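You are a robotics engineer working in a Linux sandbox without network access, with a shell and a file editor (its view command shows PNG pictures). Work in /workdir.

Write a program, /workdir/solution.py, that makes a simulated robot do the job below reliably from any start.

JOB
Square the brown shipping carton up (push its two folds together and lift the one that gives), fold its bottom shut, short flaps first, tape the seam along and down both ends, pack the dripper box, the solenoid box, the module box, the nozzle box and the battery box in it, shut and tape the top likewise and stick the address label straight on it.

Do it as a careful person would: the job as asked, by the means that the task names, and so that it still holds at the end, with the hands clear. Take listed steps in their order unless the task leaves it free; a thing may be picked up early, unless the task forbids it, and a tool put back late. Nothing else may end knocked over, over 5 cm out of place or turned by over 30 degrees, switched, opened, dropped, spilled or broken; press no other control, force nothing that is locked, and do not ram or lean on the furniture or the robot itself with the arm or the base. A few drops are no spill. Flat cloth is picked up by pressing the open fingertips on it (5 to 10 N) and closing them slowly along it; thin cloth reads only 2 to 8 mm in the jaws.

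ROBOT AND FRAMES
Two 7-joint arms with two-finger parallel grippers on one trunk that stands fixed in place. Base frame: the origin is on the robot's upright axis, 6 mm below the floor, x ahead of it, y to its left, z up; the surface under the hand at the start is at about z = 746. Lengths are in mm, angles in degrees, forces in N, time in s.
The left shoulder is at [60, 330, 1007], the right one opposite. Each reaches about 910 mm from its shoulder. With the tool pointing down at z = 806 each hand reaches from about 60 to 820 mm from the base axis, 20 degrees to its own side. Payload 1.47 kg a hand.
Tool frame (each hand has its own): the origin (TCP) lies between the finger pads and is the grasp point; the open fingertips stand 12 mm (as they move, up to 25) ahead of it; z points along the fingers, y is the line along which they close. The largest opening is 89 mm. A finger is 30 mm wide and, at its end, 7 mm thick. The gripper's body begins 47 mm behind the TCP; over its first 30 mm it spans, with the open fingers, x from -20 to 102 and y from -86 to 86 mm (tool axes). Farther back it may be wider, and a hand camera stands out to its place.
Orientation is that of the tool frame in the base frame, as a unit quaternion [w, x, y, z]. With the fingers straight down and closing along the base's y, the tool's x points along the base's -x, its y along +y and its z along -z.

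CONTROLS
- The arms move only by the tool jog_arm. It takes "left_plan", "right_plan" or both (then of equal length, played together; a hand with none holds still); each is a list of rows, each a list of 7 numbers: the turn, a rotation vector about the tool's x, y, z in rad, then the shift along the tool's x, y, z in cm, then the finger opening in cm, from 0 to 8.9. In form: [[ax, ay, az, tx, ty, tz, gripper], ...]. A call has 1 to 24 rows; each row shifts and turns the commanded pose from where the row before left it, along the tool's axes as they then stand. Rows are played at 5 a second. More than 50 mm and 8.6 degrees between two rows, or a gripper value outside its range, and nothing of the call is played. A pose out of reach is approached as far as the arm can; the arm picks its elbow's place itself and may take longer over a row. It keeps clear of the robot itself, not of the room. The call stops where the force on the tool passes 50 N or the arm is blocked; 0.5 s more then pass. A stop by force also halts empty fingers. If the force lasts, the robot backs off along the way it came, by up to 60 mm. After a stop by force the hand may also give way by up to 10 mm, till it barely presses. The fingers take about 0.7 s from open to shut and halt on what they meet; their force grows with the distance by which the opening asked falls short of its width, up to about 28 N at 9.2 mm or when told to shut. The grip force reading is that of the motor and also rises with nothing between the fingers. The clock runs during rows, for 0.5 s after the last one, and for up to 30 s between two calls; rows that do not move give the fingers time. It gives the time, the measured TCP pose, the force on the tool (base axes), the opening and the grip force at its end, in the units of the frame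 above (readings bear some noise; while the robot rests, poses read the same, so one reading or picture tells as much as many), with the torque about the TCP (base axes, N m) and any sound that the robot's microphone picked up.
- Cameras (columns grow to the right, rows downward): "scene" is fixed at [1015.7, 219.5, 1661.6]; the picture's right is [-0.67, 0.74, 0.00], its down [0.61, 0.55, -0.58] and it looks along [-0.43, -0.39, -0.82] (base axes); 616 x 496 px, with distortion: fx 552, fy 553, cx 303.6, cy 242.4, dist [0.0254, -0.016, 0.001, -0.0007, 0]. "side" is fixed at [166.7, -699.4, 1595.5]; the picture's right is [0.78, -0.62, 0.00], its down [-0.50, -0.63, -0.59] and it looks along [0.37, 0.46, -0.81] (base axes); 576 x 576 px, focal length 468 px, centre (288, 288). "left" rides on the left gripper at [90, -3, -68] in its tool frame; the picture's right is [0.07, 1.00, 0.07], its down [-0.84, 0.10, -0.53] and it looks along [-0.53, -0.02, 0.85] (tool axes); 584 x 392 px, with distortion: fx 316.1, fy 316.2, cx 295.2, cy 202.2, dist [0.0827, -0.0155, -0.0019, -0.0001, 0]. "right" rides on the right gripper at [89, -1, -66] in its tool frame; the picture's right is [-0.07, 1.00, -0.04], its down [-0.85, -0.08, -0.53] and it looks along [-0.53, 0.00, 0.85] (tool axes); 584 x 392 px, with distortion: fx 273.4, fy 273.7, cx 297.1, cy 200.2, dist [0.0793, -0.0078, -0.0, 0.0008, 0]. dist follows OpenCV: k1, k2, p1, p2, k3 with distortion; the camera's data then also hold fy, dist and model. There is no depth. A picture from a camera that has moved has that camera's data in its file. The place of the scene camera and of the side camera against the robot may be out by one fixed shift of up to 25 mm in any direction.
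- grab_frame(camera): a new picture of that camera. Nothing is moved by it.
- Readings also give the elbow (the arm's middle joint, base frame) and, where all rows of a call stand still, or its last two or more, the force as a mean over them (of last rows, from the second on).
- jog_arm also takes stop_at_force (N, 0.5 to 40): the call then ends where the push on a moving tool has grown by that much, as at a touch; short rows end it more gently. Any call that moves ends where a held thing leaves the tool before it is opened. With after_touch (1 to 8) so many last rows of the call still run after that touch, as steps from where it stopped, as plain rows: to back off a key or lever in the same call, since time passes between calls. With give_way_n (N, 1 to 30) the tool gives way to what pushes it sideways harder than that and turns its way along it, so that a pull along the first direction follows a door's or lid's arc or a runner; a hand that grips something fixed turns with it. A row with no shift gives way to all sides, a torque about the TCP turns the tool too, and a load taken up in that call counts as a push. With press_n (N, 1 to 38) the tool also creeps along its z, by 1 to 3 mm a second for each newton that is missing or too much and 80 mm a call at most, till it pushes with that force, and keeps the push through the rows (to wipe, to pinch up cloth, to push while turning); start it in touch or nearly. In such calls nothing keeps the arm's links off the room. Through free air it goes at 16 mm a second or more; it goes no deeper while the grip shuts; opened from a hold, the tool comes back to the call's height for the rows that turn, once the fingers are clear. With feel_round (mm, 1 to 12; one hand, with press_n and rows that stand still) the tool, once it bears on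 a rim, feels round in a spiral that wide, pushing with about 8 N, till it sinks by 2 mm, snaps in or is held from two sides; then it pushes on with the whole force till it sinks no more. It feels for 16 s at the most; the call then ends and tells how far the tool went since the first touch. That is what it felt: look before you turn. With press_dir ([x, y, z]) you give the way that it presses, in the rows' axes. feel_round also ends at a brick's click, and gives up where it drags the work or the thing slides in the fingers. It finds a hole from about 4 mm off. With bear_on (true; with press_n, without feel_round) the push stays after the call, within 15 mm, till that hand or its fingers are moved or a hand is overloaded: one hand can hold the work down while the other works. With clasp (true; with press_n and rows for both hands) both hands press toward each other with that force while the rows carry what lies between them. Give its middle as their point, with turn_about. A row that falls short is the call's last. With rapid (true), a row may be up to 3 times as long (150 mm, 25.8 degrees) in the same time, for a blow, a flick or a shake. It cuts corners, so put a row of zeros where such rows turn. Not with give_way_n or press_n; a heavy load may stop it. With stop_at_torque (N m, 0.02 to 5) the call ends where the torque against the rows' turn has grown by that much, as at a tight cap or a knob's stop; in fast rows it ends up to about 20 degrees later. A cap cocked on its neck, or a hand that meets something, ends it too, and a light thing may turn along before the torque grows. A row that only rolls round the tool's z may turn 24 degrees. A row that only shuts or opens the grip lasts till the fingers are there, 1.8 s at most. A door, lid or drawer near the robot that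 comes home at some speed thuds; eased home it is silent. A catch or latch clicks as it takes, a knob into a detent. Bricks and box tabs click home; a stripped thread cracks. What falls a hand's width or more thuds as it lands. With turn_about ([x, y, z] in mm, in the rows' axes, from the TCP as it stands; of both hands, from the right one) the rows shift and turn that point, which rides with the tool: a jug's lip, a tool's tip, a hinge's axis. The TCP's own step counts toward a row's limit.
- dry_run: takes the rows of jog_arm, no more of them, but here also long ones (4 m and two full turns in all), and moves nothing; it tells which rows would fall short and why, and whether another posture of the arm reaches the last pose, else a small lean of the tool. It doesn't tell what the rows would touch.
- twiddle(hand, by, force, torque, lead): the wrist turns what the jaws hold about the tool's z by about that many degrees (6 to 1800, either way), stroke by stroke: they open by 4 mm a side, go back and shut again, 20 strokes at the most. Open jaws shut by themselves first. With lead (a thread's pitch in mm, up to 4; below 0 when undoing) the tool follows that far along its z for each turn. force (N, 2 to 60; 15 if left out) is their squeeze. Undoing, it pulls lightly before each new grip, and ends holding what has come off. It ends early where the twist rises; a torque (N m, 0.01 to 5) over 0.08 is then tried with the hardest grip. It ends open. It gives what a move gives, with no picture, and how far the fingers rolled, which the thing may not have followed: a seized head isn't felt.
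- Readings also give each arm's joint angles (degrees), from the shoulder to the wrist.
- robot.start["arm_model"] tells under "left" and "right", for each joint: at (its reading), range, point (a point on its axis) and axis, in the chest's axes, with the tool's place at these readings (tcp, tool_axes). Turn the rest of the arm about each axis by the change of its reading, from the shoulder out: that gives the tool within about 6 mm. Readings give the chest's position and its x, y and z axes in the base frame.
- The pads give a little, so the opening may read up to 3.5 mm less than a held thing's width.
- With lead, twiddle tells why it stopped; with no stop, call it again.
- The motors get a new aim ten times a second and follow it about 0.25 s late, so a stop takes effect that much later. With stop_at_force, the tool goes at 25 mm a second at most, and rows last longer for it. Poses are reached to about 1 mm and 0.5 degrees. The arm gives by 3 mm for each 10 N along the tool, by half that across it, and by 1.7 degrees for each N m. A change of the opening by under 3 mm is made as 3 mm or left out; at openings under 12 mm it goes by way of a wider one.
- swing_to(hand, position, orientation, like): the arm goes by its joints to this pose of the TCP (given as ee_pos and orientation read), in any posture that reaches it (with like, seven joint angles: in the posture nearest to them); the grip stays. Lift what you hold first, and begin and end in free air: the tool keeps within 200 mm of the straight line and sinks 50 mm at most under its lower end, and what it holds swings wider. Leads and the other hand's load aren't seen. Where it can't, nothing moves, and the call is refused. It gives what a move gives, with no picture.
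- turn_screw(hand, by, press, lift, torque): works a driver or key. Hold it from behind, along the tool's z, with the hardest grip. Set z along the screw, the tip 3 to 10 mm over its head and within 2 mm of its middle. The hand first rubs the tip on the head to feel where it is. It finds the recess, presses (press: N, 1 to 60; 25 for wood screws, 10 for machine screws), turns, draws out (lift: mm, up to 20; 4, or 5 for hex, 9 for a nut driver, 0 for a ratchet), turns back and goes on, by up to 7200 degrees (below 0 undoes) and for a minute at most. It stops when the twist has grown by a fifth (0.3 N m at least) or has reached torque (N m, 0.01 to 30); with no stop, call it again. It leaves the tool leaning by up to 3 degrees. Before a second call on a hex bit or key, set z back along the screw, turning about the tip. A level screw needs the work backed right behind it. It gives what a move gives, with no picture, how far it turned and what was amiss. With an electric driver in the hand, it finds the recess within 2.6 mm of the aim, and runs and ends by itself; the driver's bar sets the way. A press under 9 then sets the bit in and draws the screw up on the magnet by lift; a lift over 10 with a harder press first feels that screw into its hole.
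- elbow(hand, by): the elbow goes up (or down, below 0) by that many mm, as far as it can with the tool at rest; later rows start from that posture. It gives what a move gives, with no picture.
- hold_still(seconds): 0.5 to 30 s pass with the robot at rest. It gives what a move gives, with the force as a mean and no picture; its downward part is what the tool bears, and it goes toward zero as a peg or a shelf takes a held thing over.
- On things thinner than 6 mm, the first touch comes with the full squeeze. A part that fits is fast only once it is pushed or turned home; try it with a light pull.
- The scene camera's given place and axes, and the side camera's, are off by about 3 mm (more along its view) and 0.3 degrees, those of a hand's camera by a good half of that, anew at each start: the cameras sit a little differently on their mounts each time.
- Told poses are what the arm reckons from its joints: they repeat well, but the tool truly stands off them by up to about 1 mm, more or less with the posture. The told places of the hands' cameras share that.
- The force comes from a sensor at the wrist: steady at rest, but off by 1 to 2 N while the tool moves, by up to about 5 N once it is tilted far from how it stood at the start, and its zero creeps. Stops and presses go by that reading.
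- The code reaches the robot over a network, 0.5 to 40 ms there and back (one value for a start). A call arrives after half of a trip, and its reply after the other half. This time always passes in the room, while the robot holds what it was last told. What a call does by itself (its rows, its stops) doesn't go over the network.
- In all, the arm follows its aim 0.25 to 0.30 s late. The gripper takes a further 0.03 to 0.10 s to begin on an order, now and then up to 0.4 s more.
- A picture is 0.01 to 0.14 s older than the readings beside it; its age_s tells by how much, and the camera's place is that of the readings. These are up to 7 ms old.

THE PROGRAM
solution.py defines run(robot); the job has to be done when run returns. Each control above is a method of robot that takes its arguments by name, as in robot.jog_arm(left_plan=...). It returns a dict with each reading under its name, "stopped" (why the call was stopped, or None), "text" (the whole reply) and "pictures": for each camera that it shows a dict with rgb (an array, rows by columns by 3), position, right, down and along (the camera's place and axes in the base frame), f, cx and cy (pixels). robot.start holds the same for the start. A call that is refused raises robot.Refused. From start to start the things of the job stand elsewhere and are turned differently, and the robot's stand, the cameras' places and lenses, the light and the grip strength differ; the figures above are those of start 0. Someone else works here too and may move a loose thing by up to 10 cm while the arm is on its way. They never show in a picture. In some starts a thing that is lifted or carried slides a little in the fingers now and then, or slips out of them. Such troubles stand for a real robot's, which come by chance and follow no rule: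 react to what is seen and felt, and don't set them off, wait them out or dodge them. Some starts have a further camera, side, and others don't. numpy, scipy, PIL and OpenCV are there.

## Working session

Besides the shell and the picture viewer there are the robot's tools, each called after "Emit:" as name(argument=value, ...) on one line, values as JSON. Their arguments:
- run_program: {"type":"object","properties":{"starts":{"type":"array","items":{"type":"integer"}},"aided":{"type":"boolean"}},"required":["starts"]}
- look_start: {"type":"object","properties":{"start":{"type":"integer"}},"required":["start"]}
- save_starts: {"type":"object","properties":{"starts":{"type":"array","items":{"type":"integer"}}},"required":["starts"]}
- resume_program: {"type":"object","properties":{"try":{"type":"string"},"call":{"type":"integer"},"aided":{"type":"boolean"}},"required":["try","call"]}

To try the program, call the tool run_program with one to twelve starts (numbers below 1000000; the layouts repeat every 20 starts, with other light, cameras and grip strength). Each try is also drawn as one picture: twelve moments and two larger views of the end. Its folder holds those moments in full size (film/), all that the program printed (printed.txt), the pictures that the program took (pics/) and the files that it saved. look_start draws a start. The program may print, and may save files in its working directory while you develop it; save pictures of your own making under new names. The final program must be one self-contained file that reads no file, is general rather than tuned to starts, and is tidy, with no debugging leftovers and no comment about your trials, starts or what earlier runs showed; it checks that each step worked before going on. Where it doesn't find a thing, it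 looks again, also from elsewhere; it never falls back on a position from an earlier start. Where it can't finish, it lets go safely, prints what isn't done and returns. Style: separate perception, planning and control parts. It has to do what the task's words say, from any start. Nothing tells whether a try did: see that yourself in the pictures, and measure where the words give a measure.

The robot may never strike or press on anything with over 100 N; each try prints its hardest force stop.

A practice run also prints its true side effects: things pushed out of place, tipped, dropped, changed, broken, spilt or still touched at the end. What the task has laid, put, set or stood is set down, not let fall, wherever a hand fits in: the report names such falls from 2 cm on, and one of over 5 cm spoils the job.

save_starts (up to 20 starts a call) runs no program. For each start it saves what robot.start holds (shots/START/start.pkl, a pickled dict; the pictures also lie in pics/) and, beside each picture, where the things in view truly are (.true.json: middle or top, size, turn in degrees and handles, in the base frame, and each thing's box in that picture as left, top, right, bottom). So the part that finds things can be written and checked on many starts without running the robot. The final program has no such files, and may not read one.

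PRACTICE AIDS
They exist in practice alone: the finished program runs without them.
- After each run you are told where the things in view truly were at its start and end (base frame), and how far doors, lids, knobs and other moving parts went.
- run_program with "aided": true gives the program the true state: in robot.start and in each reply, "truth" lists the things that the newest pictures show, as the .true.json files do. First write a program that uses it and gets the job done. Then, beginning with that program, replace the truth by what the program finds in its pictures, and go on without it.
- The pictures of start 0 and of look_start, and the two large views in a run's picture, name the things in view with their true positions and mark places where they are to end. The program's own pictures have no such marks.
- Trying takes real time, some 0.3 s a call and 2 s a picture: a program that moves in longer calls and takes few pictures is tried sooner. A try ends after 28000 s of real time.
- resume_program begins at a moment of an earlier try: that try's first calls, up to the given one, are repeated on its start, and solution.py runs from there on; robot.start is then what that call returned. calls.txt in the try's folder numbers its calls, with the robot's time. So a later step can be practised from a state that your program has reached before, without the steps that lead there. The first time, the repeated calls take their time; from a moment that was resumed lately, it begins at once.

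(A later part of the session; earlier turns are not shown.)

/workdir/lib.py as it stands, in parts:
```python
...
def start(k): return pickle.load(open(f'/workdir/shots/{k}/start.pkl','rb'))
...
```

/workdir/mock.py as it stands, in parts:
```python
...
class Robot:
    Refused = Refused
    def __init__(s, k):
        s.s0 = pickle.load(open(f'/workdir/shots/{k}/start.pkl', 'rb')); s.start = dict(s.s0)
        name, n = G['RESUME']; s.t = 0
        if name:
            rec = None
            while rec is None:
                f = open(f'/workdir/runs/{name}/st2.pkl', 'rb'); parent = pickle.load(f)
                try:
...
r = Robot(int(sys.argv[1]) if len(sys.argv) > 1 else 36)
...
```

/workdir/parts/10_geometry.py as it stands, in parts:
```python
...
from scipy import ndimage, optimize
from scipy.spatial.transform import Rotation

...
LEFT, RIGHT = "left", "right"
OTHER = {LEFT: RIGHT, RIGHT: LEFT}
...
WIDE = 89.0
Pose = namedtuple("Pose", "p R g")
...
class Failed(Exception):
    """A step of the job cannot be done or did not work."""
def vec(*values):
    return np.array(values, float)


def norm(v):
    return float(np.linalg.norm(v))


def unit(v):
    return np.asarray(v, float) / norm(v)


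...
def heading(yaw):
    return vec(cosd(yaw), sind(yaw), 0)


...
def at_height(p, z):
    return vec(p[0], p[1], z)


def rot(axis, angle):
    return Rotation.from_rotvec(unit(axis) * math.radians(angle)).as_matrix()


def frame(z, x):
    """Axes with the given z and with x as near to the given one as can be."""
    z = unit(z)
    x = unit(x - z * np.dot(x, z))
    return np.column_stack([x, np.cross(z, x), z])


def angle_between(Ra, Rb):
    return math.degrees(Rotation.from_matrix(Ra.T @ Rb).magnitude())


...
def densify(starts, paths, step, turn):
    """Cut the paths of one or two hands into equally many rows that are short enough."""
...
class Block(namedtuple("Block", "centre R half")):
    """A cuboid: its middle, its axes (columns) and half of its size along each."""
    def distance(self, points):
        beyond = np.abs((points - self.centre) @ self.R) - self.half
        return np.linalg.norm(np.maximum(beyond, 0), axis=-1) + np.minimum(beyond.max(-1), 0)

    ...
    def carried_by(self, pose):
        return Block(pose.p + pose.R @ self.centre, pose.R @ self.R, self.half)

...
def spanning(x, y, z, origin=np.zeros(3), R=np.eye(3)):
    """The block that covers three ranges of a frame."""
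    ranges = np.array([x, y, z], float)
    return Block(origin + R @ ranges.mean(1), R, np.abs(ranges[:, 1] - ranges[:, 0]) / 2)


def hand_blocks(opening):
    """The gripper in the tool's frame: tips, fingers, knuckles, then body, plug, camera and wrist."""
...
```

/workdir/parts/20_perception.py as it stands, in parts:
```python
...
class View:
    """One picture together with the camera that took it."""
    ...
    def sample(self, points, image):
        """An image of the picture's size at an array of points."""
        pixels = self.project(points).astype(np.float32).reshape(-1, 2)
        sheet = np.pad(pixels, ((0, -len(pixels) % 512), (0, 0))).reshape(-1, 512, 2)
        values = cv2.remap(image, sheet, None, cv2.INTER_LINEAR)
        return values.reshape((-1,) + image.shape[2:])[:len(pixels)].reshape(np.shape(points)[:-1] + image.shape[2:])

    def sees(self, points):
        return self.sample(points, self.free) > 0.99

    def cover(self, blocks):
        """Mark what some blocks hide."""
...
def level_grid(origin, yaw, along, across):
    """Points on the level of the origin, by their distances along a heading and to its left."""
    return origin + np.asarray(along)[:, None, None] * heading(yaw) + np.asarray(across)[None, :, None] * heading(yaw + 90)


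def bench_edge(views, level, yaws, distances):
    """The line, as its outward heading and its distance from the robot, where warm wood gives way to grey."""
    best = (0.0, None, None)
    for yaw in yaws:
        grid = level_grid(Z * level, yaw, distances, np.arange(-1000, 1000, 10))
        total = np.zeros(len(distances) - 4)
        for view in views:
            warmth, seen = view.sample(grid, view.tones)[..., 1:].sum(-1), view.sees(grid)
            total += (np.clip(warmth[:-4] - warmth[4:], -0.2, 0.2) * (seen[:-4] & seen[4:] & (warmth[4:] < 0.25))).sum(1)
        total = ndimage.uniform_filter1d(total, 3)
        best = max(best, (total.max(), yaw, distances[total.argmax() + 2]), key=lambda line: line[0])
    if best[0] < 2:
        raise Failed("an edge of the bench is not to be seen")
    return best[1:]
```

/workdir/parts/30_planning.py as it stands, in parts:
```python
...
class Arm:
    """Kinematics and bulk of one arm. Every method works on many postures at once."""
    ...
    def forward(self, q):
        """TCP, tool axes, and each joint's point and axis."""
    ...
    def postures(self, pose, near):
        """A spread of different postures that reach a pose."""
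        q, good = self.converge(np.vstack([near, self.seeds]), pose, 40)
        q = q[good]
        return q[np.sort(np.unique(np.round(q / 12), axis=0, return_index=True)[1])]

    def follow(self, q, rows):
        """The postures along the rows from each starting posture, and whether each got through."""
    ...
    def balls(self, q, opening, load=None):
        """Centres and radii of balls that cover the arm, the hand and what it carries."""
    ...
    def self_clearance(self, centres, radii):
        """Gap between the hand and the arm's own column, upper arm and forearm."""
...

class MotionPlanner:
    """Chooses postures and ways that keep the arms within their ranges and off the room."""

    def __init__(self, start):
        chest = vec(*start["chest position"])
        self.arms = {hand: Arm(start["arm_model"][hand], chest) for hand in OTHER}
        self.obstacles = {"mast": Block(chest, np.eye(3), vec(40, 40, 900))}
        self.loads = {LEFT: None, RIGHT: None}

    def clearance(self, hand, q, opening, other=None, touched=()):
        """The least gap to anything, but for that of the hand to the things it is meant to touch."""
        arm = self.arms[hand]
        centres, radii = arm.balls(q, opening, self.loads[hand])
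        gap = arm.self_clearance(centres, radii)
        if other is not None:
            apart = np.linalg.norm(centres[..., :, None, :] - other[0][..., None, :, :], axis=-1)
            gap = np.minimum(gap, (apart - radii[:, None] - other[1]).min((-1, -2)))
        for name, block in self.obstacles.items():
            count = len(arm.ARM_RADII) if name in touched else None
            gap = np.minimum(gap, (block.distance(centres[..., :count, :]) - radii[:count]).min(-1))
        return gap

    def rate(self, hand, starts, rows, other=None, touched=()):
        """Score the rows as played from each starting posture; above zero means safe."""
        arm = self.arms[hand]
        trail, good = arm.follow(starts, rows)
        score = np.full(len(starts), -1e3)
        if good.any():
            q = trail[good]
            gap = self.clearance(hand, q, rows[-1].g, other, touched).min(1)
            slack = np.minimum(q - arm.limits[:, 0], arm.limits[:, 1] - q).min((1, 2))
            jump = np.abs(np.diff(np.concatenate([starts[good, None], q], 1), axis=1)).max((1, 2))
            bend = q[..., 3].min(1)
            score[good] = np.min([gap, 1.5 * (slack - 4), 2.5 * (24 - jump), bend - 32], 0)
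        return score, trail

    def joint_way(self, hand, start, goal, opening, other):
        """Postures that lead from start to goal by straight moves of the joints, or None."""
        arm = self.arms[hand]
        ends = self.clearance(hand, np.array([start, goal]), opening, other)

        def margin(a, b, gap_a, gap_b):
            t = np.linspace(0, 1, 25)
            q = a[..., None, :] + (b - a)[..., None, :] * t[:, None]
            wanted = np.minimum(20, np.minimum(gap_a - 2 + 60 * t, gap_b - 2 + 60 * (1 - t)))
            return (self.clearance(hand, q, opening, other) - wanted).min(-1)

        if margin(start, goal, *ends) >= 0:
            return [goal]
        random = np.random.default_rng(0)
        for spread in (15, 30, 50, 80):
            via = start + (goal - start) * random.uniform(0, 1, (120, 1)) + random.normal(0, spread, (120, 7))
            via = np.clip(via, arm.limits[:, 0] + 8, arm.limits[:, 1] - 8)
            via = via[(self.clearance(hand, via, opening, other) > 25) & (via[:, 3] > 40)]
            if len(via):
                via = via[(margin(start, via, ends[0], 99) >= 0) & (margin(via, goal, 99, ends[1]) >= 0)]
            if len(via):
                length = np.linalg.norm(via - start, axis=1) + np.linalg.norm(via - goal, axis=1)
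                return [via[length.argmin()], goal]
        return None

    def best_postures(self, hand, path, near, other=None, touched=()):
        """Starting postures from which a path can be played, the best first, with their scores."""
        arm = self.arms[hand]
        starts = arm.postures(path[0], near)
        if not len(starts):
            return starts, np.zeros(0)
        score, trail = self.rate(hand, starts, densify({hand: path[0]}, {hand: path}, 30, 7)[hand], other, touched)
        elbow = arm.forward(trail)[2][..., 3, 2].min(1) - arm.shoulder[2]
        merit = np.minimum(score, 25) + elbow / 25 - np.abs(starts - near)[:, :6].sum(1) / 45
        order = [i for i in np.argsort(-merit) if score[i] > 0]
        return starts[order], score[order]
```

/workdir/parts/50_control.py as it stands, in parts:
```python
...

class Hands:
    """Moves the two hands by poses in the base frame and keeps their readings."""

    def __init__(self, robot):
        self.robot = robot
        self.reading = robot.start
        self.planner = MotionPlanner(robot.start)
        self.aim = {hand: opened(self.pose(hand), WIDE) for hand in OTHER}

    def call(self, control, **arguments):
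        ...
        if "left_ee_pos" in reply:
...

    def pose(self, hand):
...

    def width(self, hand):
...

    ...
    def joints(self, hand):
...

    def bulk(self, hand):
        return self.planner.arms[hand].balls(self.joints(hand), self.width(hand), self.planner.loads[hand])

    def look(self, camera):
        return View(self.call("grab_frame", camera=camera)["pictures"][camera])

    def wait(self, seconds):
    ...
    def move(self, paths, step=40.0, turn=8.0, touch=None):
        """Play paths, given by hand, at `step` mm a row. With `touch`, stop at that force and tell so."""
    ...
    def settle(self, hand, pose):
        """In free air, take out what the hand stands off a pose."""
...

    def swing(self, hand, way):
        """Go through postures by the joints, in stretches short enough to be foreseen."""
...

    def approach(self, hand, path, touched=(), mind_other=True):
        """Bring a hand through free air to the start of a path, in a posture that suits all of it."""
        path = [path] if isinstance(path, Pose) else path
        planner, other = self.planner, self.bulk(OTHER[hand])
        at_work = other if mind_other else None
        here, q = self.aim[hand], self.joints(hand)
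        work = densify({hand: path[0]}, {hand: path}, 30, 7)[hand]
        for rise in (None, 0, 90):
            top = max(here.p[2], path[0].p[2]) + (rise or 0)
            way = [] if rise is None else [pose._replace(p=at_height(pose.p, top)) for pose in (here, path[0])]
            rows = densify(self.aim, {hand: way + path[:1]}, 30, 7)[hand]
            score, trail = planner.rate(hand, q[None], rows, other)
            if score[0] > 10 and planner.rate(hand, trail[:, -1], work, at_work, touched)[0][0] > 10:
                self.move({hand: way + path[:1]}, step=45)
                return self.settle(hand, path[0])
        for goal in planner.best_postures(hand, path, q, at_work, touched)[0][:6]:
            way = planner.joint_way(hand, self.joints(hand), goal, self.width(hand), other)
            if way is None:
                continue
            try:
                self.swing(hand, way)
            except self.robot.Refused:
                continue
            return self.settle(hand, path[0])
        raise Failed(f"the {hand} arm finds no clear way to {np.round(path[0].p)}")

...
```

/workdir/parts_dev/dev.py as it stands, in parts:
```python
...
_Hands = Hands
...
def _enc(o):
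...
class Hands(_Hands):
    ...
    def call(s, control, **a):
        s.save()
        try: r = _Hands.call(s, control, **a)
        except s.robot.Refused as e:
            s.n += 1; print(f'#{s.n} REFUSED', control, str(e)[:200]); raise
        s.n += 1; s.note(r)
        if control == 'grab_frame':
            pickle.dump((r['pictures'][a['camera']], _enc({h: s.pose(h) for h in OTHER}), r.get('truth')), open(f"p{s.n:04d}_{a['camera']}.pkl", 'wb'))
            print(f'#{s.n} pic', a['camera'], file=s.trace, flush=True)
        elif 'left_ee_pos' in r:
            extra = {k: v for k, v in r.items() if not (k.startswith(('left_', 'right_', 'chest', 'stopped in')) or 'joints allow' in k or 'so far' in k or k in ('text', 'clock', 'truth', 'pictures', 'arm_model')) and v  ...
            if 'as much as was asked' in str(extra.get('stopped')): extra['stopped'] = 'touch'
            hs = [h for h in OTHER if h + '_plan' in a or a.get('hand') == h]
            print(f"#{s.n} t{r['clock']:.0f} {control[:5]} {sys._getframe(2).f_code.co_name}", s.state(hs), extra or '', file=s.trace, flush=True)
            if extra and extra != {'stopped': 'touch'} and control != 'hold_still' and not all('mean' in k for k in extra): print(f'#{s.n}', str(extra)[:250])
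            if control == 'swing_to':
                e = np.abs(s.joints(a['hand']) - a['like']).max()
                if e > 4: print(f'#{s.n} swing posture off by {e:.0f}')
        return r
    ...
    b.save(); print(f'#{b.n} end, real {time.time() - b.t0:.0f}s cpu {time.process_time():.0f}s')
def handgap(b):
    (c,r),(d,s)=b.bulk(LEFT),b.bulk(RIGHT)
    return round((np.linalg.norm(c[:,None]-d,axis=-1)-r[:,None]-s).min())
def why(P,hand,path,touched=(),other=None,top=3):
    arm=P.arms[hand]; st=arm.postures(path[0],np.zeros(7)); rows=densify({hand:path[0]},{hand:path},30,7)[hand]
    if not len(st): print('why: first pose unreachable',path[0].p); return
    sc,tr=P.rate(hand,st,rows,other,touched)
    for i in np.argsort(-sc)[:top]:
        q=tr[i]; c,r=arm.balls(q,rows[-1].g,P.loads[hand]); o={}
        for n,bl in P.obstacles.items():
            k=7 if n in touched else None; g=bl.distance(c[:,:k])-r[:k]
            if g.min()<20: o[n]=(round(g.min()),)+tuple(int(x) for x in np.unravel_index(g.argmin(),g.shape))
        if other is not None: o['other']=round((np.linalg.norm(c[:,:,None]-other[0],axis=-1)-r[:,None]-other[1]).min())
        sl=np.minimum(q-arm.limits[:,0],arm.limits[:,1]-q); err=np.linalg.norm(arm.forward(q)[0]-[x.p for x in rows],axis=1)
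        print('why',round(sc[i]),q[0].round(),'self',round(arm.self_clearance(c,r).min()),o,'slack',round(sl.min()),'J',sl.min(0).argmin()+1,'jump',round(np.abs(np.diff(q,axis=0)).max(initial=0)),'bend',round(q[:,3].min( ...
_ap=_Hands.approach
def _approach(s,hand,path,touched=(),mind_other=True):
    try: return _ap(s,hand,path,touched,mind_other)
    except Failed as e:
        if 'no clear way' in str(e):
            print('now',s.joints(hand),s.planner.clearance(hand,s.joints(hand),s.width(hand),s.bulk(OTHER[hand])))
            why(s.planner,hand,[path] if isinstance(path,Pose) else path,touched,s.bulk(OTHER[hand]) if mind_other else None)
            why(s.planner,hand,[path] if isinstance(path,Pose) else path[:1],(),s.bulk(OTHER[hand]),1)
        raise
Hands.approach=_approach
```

View /workdir/v/a.png

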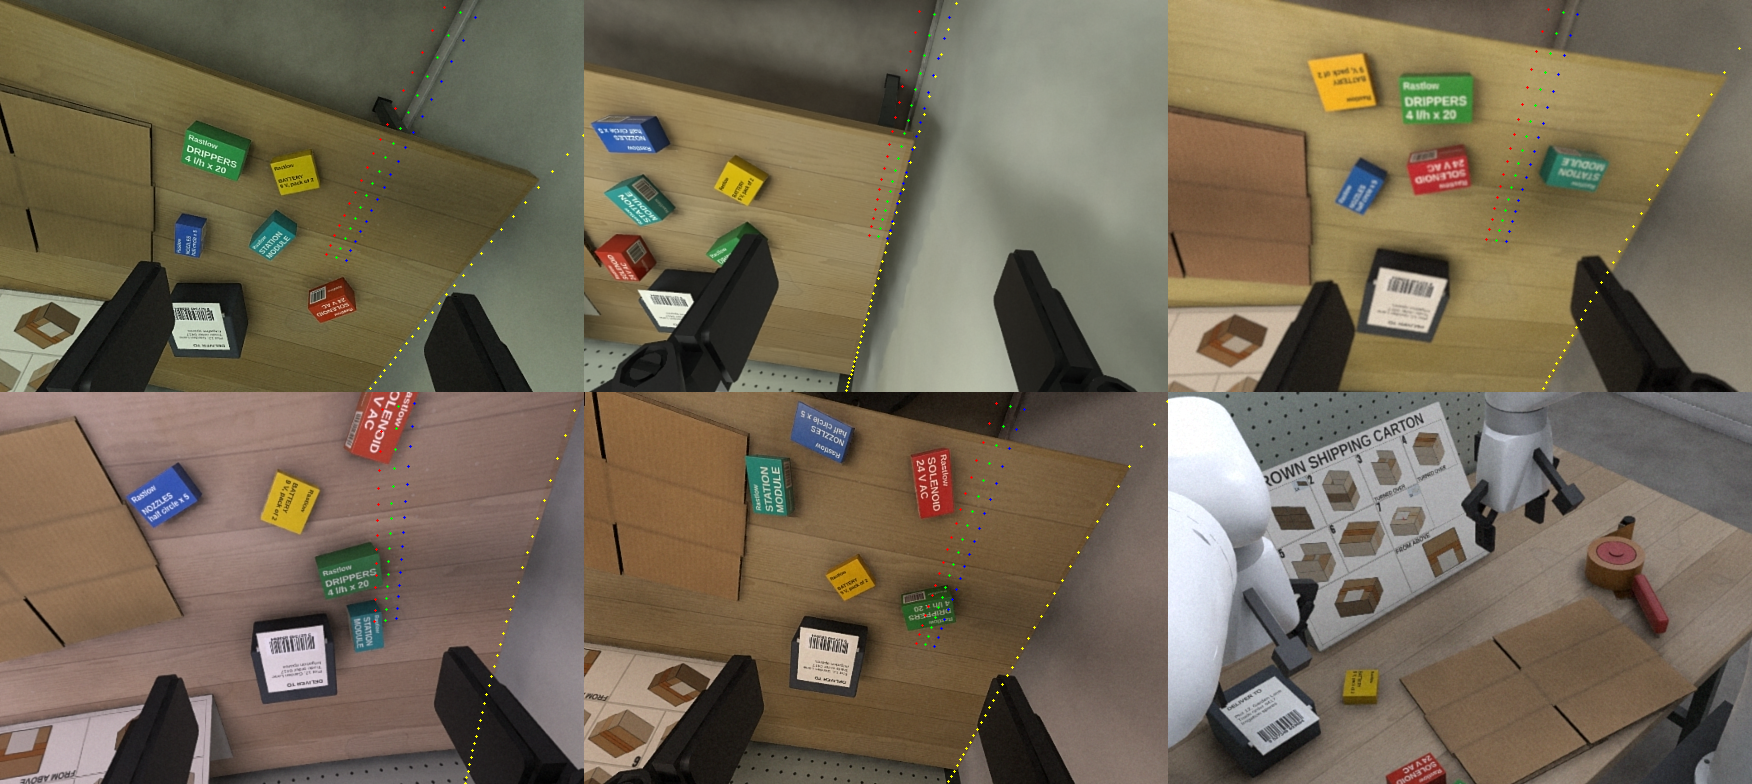

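```bash
cd /workdir
python3 - <<'E'
p='parts/20_perception.py'; s=open(p).read()
i=s.index('def bench_edge')
s=s[:i]+'''Edge = namedtuple("Edge", "yaw distance")


def bench_edge(views, level, yaws, distances):
    """The line, by its outward heading and its distance from the robot, past which warm wood gives way to grey."""
    found = []
    for yaw in yaws:
        grid = level_grid(Z * level, yaw, distances, np.arange(-1000, 1000, 16))
        total = np.zeros(len(distances) - 3)
        for view in views:
            warmth, seen = view.sample(grid, view.tones)[..., 1:].sum(-1), view.sees(grid)
            beyond = np.maximum.accumulate(np.where(seen, warmth, -1)[::-1])[::-1]
            total += (np.clip(warmth[:-3] - beyond[3:], 0, 0.15) * (seen[:-3] & seen[3:] & (beyond[3:] < 0.3))).sum(1)
        total = ndimage.uniform_filter1d(total, 3)
        found.append((total.max(), Edge(yaw, distances[total.argmax():][:4].mean())))
    strength, edge = max(found)
    if strength < 0.8:
        raise Failed("an edge of the bench is not to be seen")
    return edge


'''
open(p,'w').write(s)

p='parts/30_planning.py'; s=open(p).read()
i=s.index('class MotionPlanner')
s=s[:i]+'''class MotionPlanner:
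    """Chooses postures and ways that keep the arms within their ranges and off the room.

    `other` is the balls of the other arm in one or more postures. `touched` names the obstacles,
    or the other hand, that the hand itself is meant to come close to; the arm still keeps off them.
    """

    def __init__(self, start):
        chest = vec(*start["chest position"])
        self.arms = {hand: Arm(start["arm_model"][hand], chest) for hand in OTHER}
        self.obstacles = {"mast": Block(chest, np.eye(3), vec(40, 40, 900))}
        self.loads = {LEFT: None, RIGHT: None}

    @staticmethod
    def rows(path, start=None):
        return densify({0: start or path[0]}, {0: path}, 35, 8)[0]

    def bulk(self, hand, postures, opening):
        few = postures[np.unique(np.linspace(0, len(postures) - 1, 5).astype(int))]
        return self.arms[hand].balls(few, opening, self.loads[hand])

    def clearance(self, hand, q, opening, other=None, touched=()):
        arm, links = self.arms[hand], len(Arm.ARM_RADII)
        centres, radii = arm.balls(q, opening, self.loads[hand])
        gap = arm.self_clearance(centres, radii)
        for theirs in [] if other is None else other[0]:
            apart = distance.cdist(centres.reshape(-1, 3), theirs).reshape(centres.shape[:-1] + (len(theirs),))
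            if OTHER[hand] in touched:
                apart[..., links:, links:] = np.inf
            gap = np.minimum(gap, (apart - radii[:, None] - other[1]).min((-1, -2)))
        for name, block in self.obstacles.items():
            count = links if name in touched else None
            gap = np.minimum(gap, (block.distance(centres[..., :count, :]) - radii[:count]).min(-1))
        return gap

    def rate(self, hand, starts, rows, other=None, touched=()):
        """Score the rows as played from each starting posture; above zero means safe."""
        arm = self.arms[hand]
        trail, good = arm.follow(starts, rows)
        score = np.full(len(starts), -1e3)
        if good.any():
            q = trail[good]
            gap = self.clearance(hand, q, rows[-1].g, other, touched).min(1)
            slack = np.minimum(q - arm.limits[:, 0], arm.limits[:, 1] - q).min((1, 2))
            jump = np.abs(np.diff(np.concatenate([starts[good, None], q], 1), axis=1)).max((1, 2))
            bend = q[..., 3].min(1)
            score[good] = np.min([gap, 1.5 * (slack - 4), 2.5 * (26 - jump), bend - 32], 0)
        return score, trail

    def straight_way(self, hand, q, here, path, other, beside, touched):
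        """Poses that lead from here to the start of a path without a change of posture, or None."""
        for rise in (None, 0, 90):
            top = max(here.p[2], path[0].p[2]) + (rise or 0)
            way = [pose._replace(p=at_height(pose.p, top)) for pose in (here, path[0]) if rise is not None] + path[:1]
            score, trail = self.rate(hand, q[None], self.rows(way, here), other)
            if score[0] > 10:
                return way if self.rate(hand, trail[:, -1], self.rows(path), beside, touched)[0][0] > 10 else None
        return None

    def joint_way(self, hand, start, goal, opening, other):
        """Postures that lead from start to goal by straight moves of the joints, or None."""
        arm = self.arms[hand]
        ends = self.clearance(hand, np.array([start, goal]), opening, other)

        def clear(a, b, gap_a, gap_b):
            t = np.linspace(0, 1, 25)
            q = a[..., None, :] + (b - a)[..., None, :] * t[:, None]
            wanted = np.minimum(20, np.minimum(gap_a - 2 + 60 * t, gap_b - 2 + 60 * (1 - t)))
            return (self.clearance(hand, q, opening, other) >= wanted).all(-1)

        if clear(start, goal, *ends):
            return [goal]
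        random = np.random.default_rng(0)
        for spread in (15, 30, 50, 80):
            via = start + (goal - start) * random.uniform(0, 1, (120, 1)) + random.normal(0, spread, (120, 7))
            via = np.clip(via, arm.limits[:, 0] + 8, arm.limits[:, 1] - 8)
            via = via[(self.clearance(hand, via, opening, other) > 25) & (via[:, 3] > 40)]
            if len(via):
                via = via[clear(start, via, ends[0], 99) & clear(via, goal, 99, ends[1])]
            if len(via):
                length = np.linalg.norm(via - start, axis=1) + np.linalg.norm(via - goal, axis=1)
                return [via[length.argmin()], goal]
        return None

    def best_trails(self, hand, path, near, other=None, touched=()):
        """The series of postures in which a path can be played, the best first, with their scores."""
        arm = self.arms[hand]
        starts = arm.postures(path[0], near)
        if not len(starts):
            return [], []
        score, trail = self.rate(hand, starts, self.rows(path), other, touched)
        elbow = arm.forward(trail)[2][..., 3, 2].min(1) - arm.shoulder[2]
        merit = np.minimum(score, 25) + elbow / 25 - np.abs(starts - near)[:, :6].sum(1) / 45
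        order = [i for i in np.argsort(-merit) if score[i] > 0]
        return trail[order], score[order]


'''
open(p,'w').write(s)
p='parts/10_geometry.py'; s=open(p).read()
s=s.replace("from scipy.spatial.transform","from scipy.spatial import distance\nfrom scipy.spatial.transform")
open(p,'w').write(s)

p='parts/50_control.py'; s=open(p).read()
i=s.index('    def approach(')
s=s[:i]+'''    def approach(self, hand, paths, touched=(), beside=None):
        """Bring a hand through free air to the start of one of some paths, in a posture that suits all of it.

        `beside` is where the other arm will be meanwhile, if not where it is. Returns the path's index.
        """
        planner, other = self.planner, self.bulk(OTHER[hand])
        beside = beside or other
        for index, path in enumerate(paths):
            way = planner.straight_way(hand, self.joints(hand), self.aim[hand], path, other, beside, touched)
            if way:
                self.move({hand: way}, step=45)
                self.settle(hand, path[0])
                return index
        for index, path in enumerate(paths):
            for trail in planner.best_trails(hand, path, self.joints(hand), beside, touched)[0][:4]:
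                way = planner.joint_way(hand, self.joints(hand), trail[0], self.width(hand), other)
                if way is None:
                    continue
                try:
                    self.swing(hand, way)
                except self.robot.Refused:
                    continue
                self.settle(hand, path[0])
                return index
        raise NoWay(f"the {hand} arm finds no clear way")

    def park(self, hand):
        """Take a hand out of the other's way, up and to its own side."""
        side = 1 if hand == LEFT else -1
        here = self.aim[hand]
        turns = sorted((frame(X * lean - Z, heading(yaw)) for lean in (0, 0.5) for yaw in range(0, 360, 45)),
                       key=lambda R: angle_between(R, here.R))
        height = self.planner.arms[hand].shoulder[2] + 90
        self.approach(hand, [[Pose(vec(410, side * y, height), R, here.g)] for y in (450, 300) for R in turns[:6]])

    def approach_both(self, paths, touched=()):
        """Bring both hands to the starts of paths that they are to play together."""
        touched = (*touched, LEFT, RIGHT)
        for first, clear_away in ((LEFT, False), (RIGHT, False), (LEFT, True), (RIGHT, True)):
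            second = OTHER[first]
            trails = self.planner.best_trails(second, paths[second], self.joints(second), None, touched)[0]
            if not len(trails):
                break
            try:
                if clear_away:
                    self.park(second)
                self.approach(first, [paths[first]], touched, self.planner.bulk(second, trails[0], paths[second][-1].g))
                trail = self.planner.arms[first].follow(self.joints(first)[None], self.planner.rows(paths[first]))[0][0]
                self.approach(second, [paths[second]], touched, self.planner.bulk(first, trail, paths[first][-1].g))
                return
            except NoWay:
                continue
        raise NoWay("the arms find no clear way")

    def look_at(self, hand, target, reach, slants=(-Z,)):
        """A picture of a point from a distance, along one of some directions."""
        poses = [pose for slant in slants for pose in viewing_poses(target, reach, slant, self.aim[hand])]
        self.approach(hand, [[pose] for pose in poses])
        return self.look(hand)


'''
s=s.replace('''class Hands:''','''class NoWay(Failed):
    """An arm cannot get to where it is wanted."""


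class Hands:''')
s=s.replace("return self.planner.arms[hand].balls(self.joints(hand), self.width(hand), self.planner.loads[hand])","return self.planner.bulk(hand, self.joints(hand)[None], self.width(hand))")
s=s.replace('''    def look(self, camera):
        return View(self.call("grab_frame", camera=camera)["pictures"][camera])
''','''    def view(self, picture):
        """A picture, with the parts marked that show the robot itself."""
        view = View(picture)
        for hand in OTHER:
            pose, (centres, radii) = self.pose(hand), self.bulk(hand)
            view.cover(block.carried_by(pose) for block in hand_blocks(pose.g))
            view.cover(Block(centres[0, i], view.axes.T, vec(1, 1, 0.5) * radii[i]) for i in range(len(Arm.ARM_RADII)))
        return view

    def look(self, camera):
        return self.view(self.call("grab_frame", camera=camera)["pictures"][camera])
''')
open(p,'w').write(s)

p='parts_dev/dev.py'; s=open(p).read()
i=s.index('def handgap')
s=s[:i]+'''def handgap(b):
    (c,r),(d,s)=b.bulk(LEFT),b.bulk(RIGHT)
    return round((np.linalg.norm(c[0][:,None]-d[0],axis=-1)-r[:,None]-s).min())
def why(P,hand,path,touched=(),other=None,top=2):
    arm=P.arms[hand]; st=arm.postures(path[0],np.zeros(7)); rows=P.rows(path)
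    if not len(st): print('why: first pose unreachable',path[0].p); return
    sc,tr=P.rate(hand,st,rows,other,touched)
    for i in np.argsort(-sc)[:top]:
        q=tr[i]; c,r=arm.balls(q,rows[-1].g,P.loads[hand]); o={}
        for n,bl in P.obstacles.items():
            k=7 if n in touched else None; g=bl.distance(c[:,:k])-r[:k]
            if g.min()<15: o[n]=(round(g.min()),)+tuple(int(x) for x in np.unravel_index(g.argmin(),g.shape))
        if other is not None:
            g=np.linalg.norm(c[:,:,None,None]-other[0],axis=-1)-r[:,None,None]-other[1]
            if OTHER[hand] in touched: g[:,7:,:,7:]=999
            o['other']=(round(g.min()),)+tuple(int(x) for x in np.unravel_index(g.argmin(),g.shape))
        sl=np.minimum(q-arm.limits[:,0],arm.limits[:,1]-q); err=np.linalg.norm(arm.forward(q)[0]-[x.p for x in rows],axis=1)
        print('why',hand,round(sc[i]),q[0].round(),'self',round(arm.self_clearance(c,r).min()),o,'slack',round(sl.min()),'J',sl.min(0).argmin()+1,'jump',round(np.abs(np.diff(q,axis=0)).max(initial=0)),'bend',round(q[:,3].min()),'lost',int((err>3).argmax()),'/',len(rows))
_ap=_Hands.approach
def _approach(s,hand,paths,touched=(),beside=None):
    try: return _ap(s,hand,paths,touched,beside)
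    except NoWay as e:
        print(f'#{s.n} NOWAY',hand,sys._getframe(1).f_code.co_name,sys._getframe(2).f_code.co_name,len(paths),'now',s.joints(hand).round(),s.planner.clearance(hand,s.joints(hand),s.width(hand),s.bulk(OTHER[hand])).round())
        if paths: why(s.planner,hand,paths[0],touched,beside or s.bulk(OTHER[hand]),1)
        raise
Hands.approach=_approach
_ab=_Hands.approach_both
def _approach_both(s,paths,touched=()):
    try: return _ab(s,paths,touched)
    except NoWay:
        for h in paths: why(s.planner,h,paths[h],touched,None,1)
        raise
Hands.approach_both=_approach_both
'''
s=s.replace('''pickle.dump((r['pictures'][a['camera']], _enc({h: s.pose(h) for h in OTHER}), r.get('truth')), open(f"p{s.n:04d}_{a['camera']}.pkl", 'wb'))''','''tag = [f.name for f in traceback.extract_stack() if f.filename.endswith('solution.py')]
            if not getattr(s.robot, 'mock', 0): pickle.dump((r['pictures'][a['camera']], _enc({h: s.pose(h) for h in OTHER}), r.get('truth'), np.packbits(s.view(r['pictures'][a['camera']]).free > .5), tag), open(f"p{s.n:04d}_{a['camera']}.pkl", 'wb'))''')
open(p,'w').write(s)
E
cat > parts/40_moves.py <<'E'
def viewing_poses(target, reach, direction, near):
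    """Poses from which a hand's camera sees a point along a direction, those most like a given pose first."""
    camera, sight = vec(90, 0, -67), rot(Y, -24)
    turns = [frame(direction, heading(yaw)) @ sight.T for yaw in range(0, 360, 45)]
    turns.sort(key=lambda R: angle_between(R, near.R))
    return [Pose(target - unit(direction) * reach - R @ camera, R, WIDE) for R in turns]


E
cat > parts_dev/s1.py <<'E'
def main(b):
    ob=b.planner.obstacles; level=740.
    vs=[b.view(b.robot.start['pictures'][h]) for h in OTHER]
    e=bench_edge(vs,level,np.arange(56,125,1.),np.arange(250,1000,4.)); print(e,end=' ')
    ob['wall']=spanning((e.distance+70,3000),(-3000,3000),(0,3000),R=rot(Z,e.yaw))
    ob['bench']=spanning((-3000,3000),(-3000,3000),(0,level+100))
    ob['back']=spanning((620,3000),(-3000,3000),(0,level+320))
    for h,y in ((RIGHT,-180),(LEFT,200),(RIGHT,-530)):
        b.look_at(h,vec(510,y,level),460,[X*.15-Z])
    print(b.reading['clock'])
E
sed -i 's/    Refused = Refused/    Refused = Refused; mock = 1/' mock.py
./b s1; for i in $(seq 0 39); do python3 mock.py $i | tr '\n' ' ' | sed 's/np.float64//g' | cut -c1-330; echo; done | paste - - 
```

```text
Edge(yaw=(77.0), distance=(520.0)) 5.700000000000001 #6 end, real 1s cpu 1s 	
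Edge(yaw=(90.0), distance=(444.0)) 5.1 #6 end, real 1s cpu 1s 	
Edge(yaw=(92.0), distance=(460.0)) 5.7 #6 end, real 1s cpu 1s 	
Edge(yaw=(101.0), distance=(504.0)) 5.300000000000001 #6 end, real 1s cpu 1s 	
Edge(yaw=(80.0), distance=(588.0)) 6.3 #6 end, real 1s cpu 1s 	
Edge(yaw=(91.0), distance=(512.0)) 5.7 #6 end, real 1s cpu 1s 	
Edge(yaw=(88.0), distance=(484.0)) 5.7 #6 end, real 1s cpu 1s 	
Edge(yaw=(87.0), distance=(544.0)) 5.5 #6 end, real 0s cpu 1s 	
Edge(yaw=(87.0), distance=(492.0)) 5.3 #6 end, real 0s cpu 1s 	
Edge(yaw=(86.0), distance=(424.0)) 4.9 #6 end, real 0s cpu 1s 	
Edge(yaw=(101.0), distance=(484.0)) 5.7 #6 end, real 1s cpu 1s 	
Edge(yaw=(80.0), distance=(568.0)) 5.1 #6 end, real 1s cpu 1s 	
Edge(yaw=(92.0), distance=(420.0)) 5.5 #6 end, real 1s cpu 1s 	
Edge(yaw=(99.0), distance=(536.0)) 5.7 #6 end, real 1s cpu 1s 	
Edge(yaw=(80.0), distance=(540.0)) 5.5 #6 end, real 0s cpu 1s 	
Edge(yaw=(78.0), distance=(540.0)) 5.7 #6 end, real 1s cpu 1s 	
Edge(yaw=(101.0), distance=(572.0)) 5.7 #6 end, real 1s cpu 1s 	
Edge(yaw=(83.0), distance=(456.0)) 5.3 #6 end, real 0s cpu 1s 	
Edge(yaw=(76.0), distance=(440.0)) 5.5 #6 end, real 1s cpu 1s 	
Edge(yaw=(101.0), distance=(536.0)) 6.9 #6 end, real 1s cpu 1s 	
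Edge(yaw=(77.0), distance=(520.0)) 5.5 #6 end, real 0s cpu 1s 	
Edge(yaw=(90.0), distance=(448.0)) 5.5 #6 end, real 0s cpu 1s 	
Edge(yaw=(92.0), distance=(464.0)) 5.5 #6 end, real 1s cpu 1s 	
Edge(yaw=(101.0), distance=(508.0)) 5.7 #6 end, real 1s cpu 1s 	
Edge(yaw=(79.0), distance=(604.0)) 5.3 #6 end, real 0s cpu 1s 	
Edge(yaw=(91.0), distance=(516.0)) 5.7 #6 end, real 1s cpu 1s 	
Edge(yaw=(90.0), distance=(460.0)) 5.7 #6 end, real 1s cpu 1s 	
Edge(yaw=(86.0), distance=(556.0)) 5.7 #6 end, real 1s cpu 1s 	
Edge(yaw=(86.0), distance=(496.0)) 5.7 #6 end, real 1s cpu 1s 	
Edge(yaw=(86.0), distance=(428.0)) 5.5 #6 end, real 0s cpu 1s 	
Edge(yaw=(102.0), distance=(472.0)) 6.700000000000001 #6 end, real 1s cpu 1s 	
Edge(yaw=(80.0), distance=(564.0)) 5.3 #6 end, real 1s cpu 1s 	
Edge(yaw=(92.0), distance=(424.0)) 5.3 #6 end, real 1s cpu 1s 	
Edge(yaw=(99.0), distance=(536.0)) 5.7 #6 end, real 1s cpu 1s 	
Edge(yaw=(79.0), distance=(548.0)) 5.3 #6 end, real 0s cpu 1s 	
Edge(yaw=(77.0), distance=(548.0)) 5.3 #6 end, real 1s cpu 1s 	
Edge(yaw=(102.0), distance=(564.0)) 7.300000000000001 #6 end, real 1s cpu 1s 	
Edge(yaw=(83.0), distance=(452.0)) 5.5 #6 end, real 0s cpu 1s 	
Edge(yaw=(76.0), distance=(436.0)) 5.3 #6 end, real 0s cpu 1s 	
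Edge(yaw=(103.0), distance=(508.0)) 6.9 #6 end, real 1s cpu 1s 	
```

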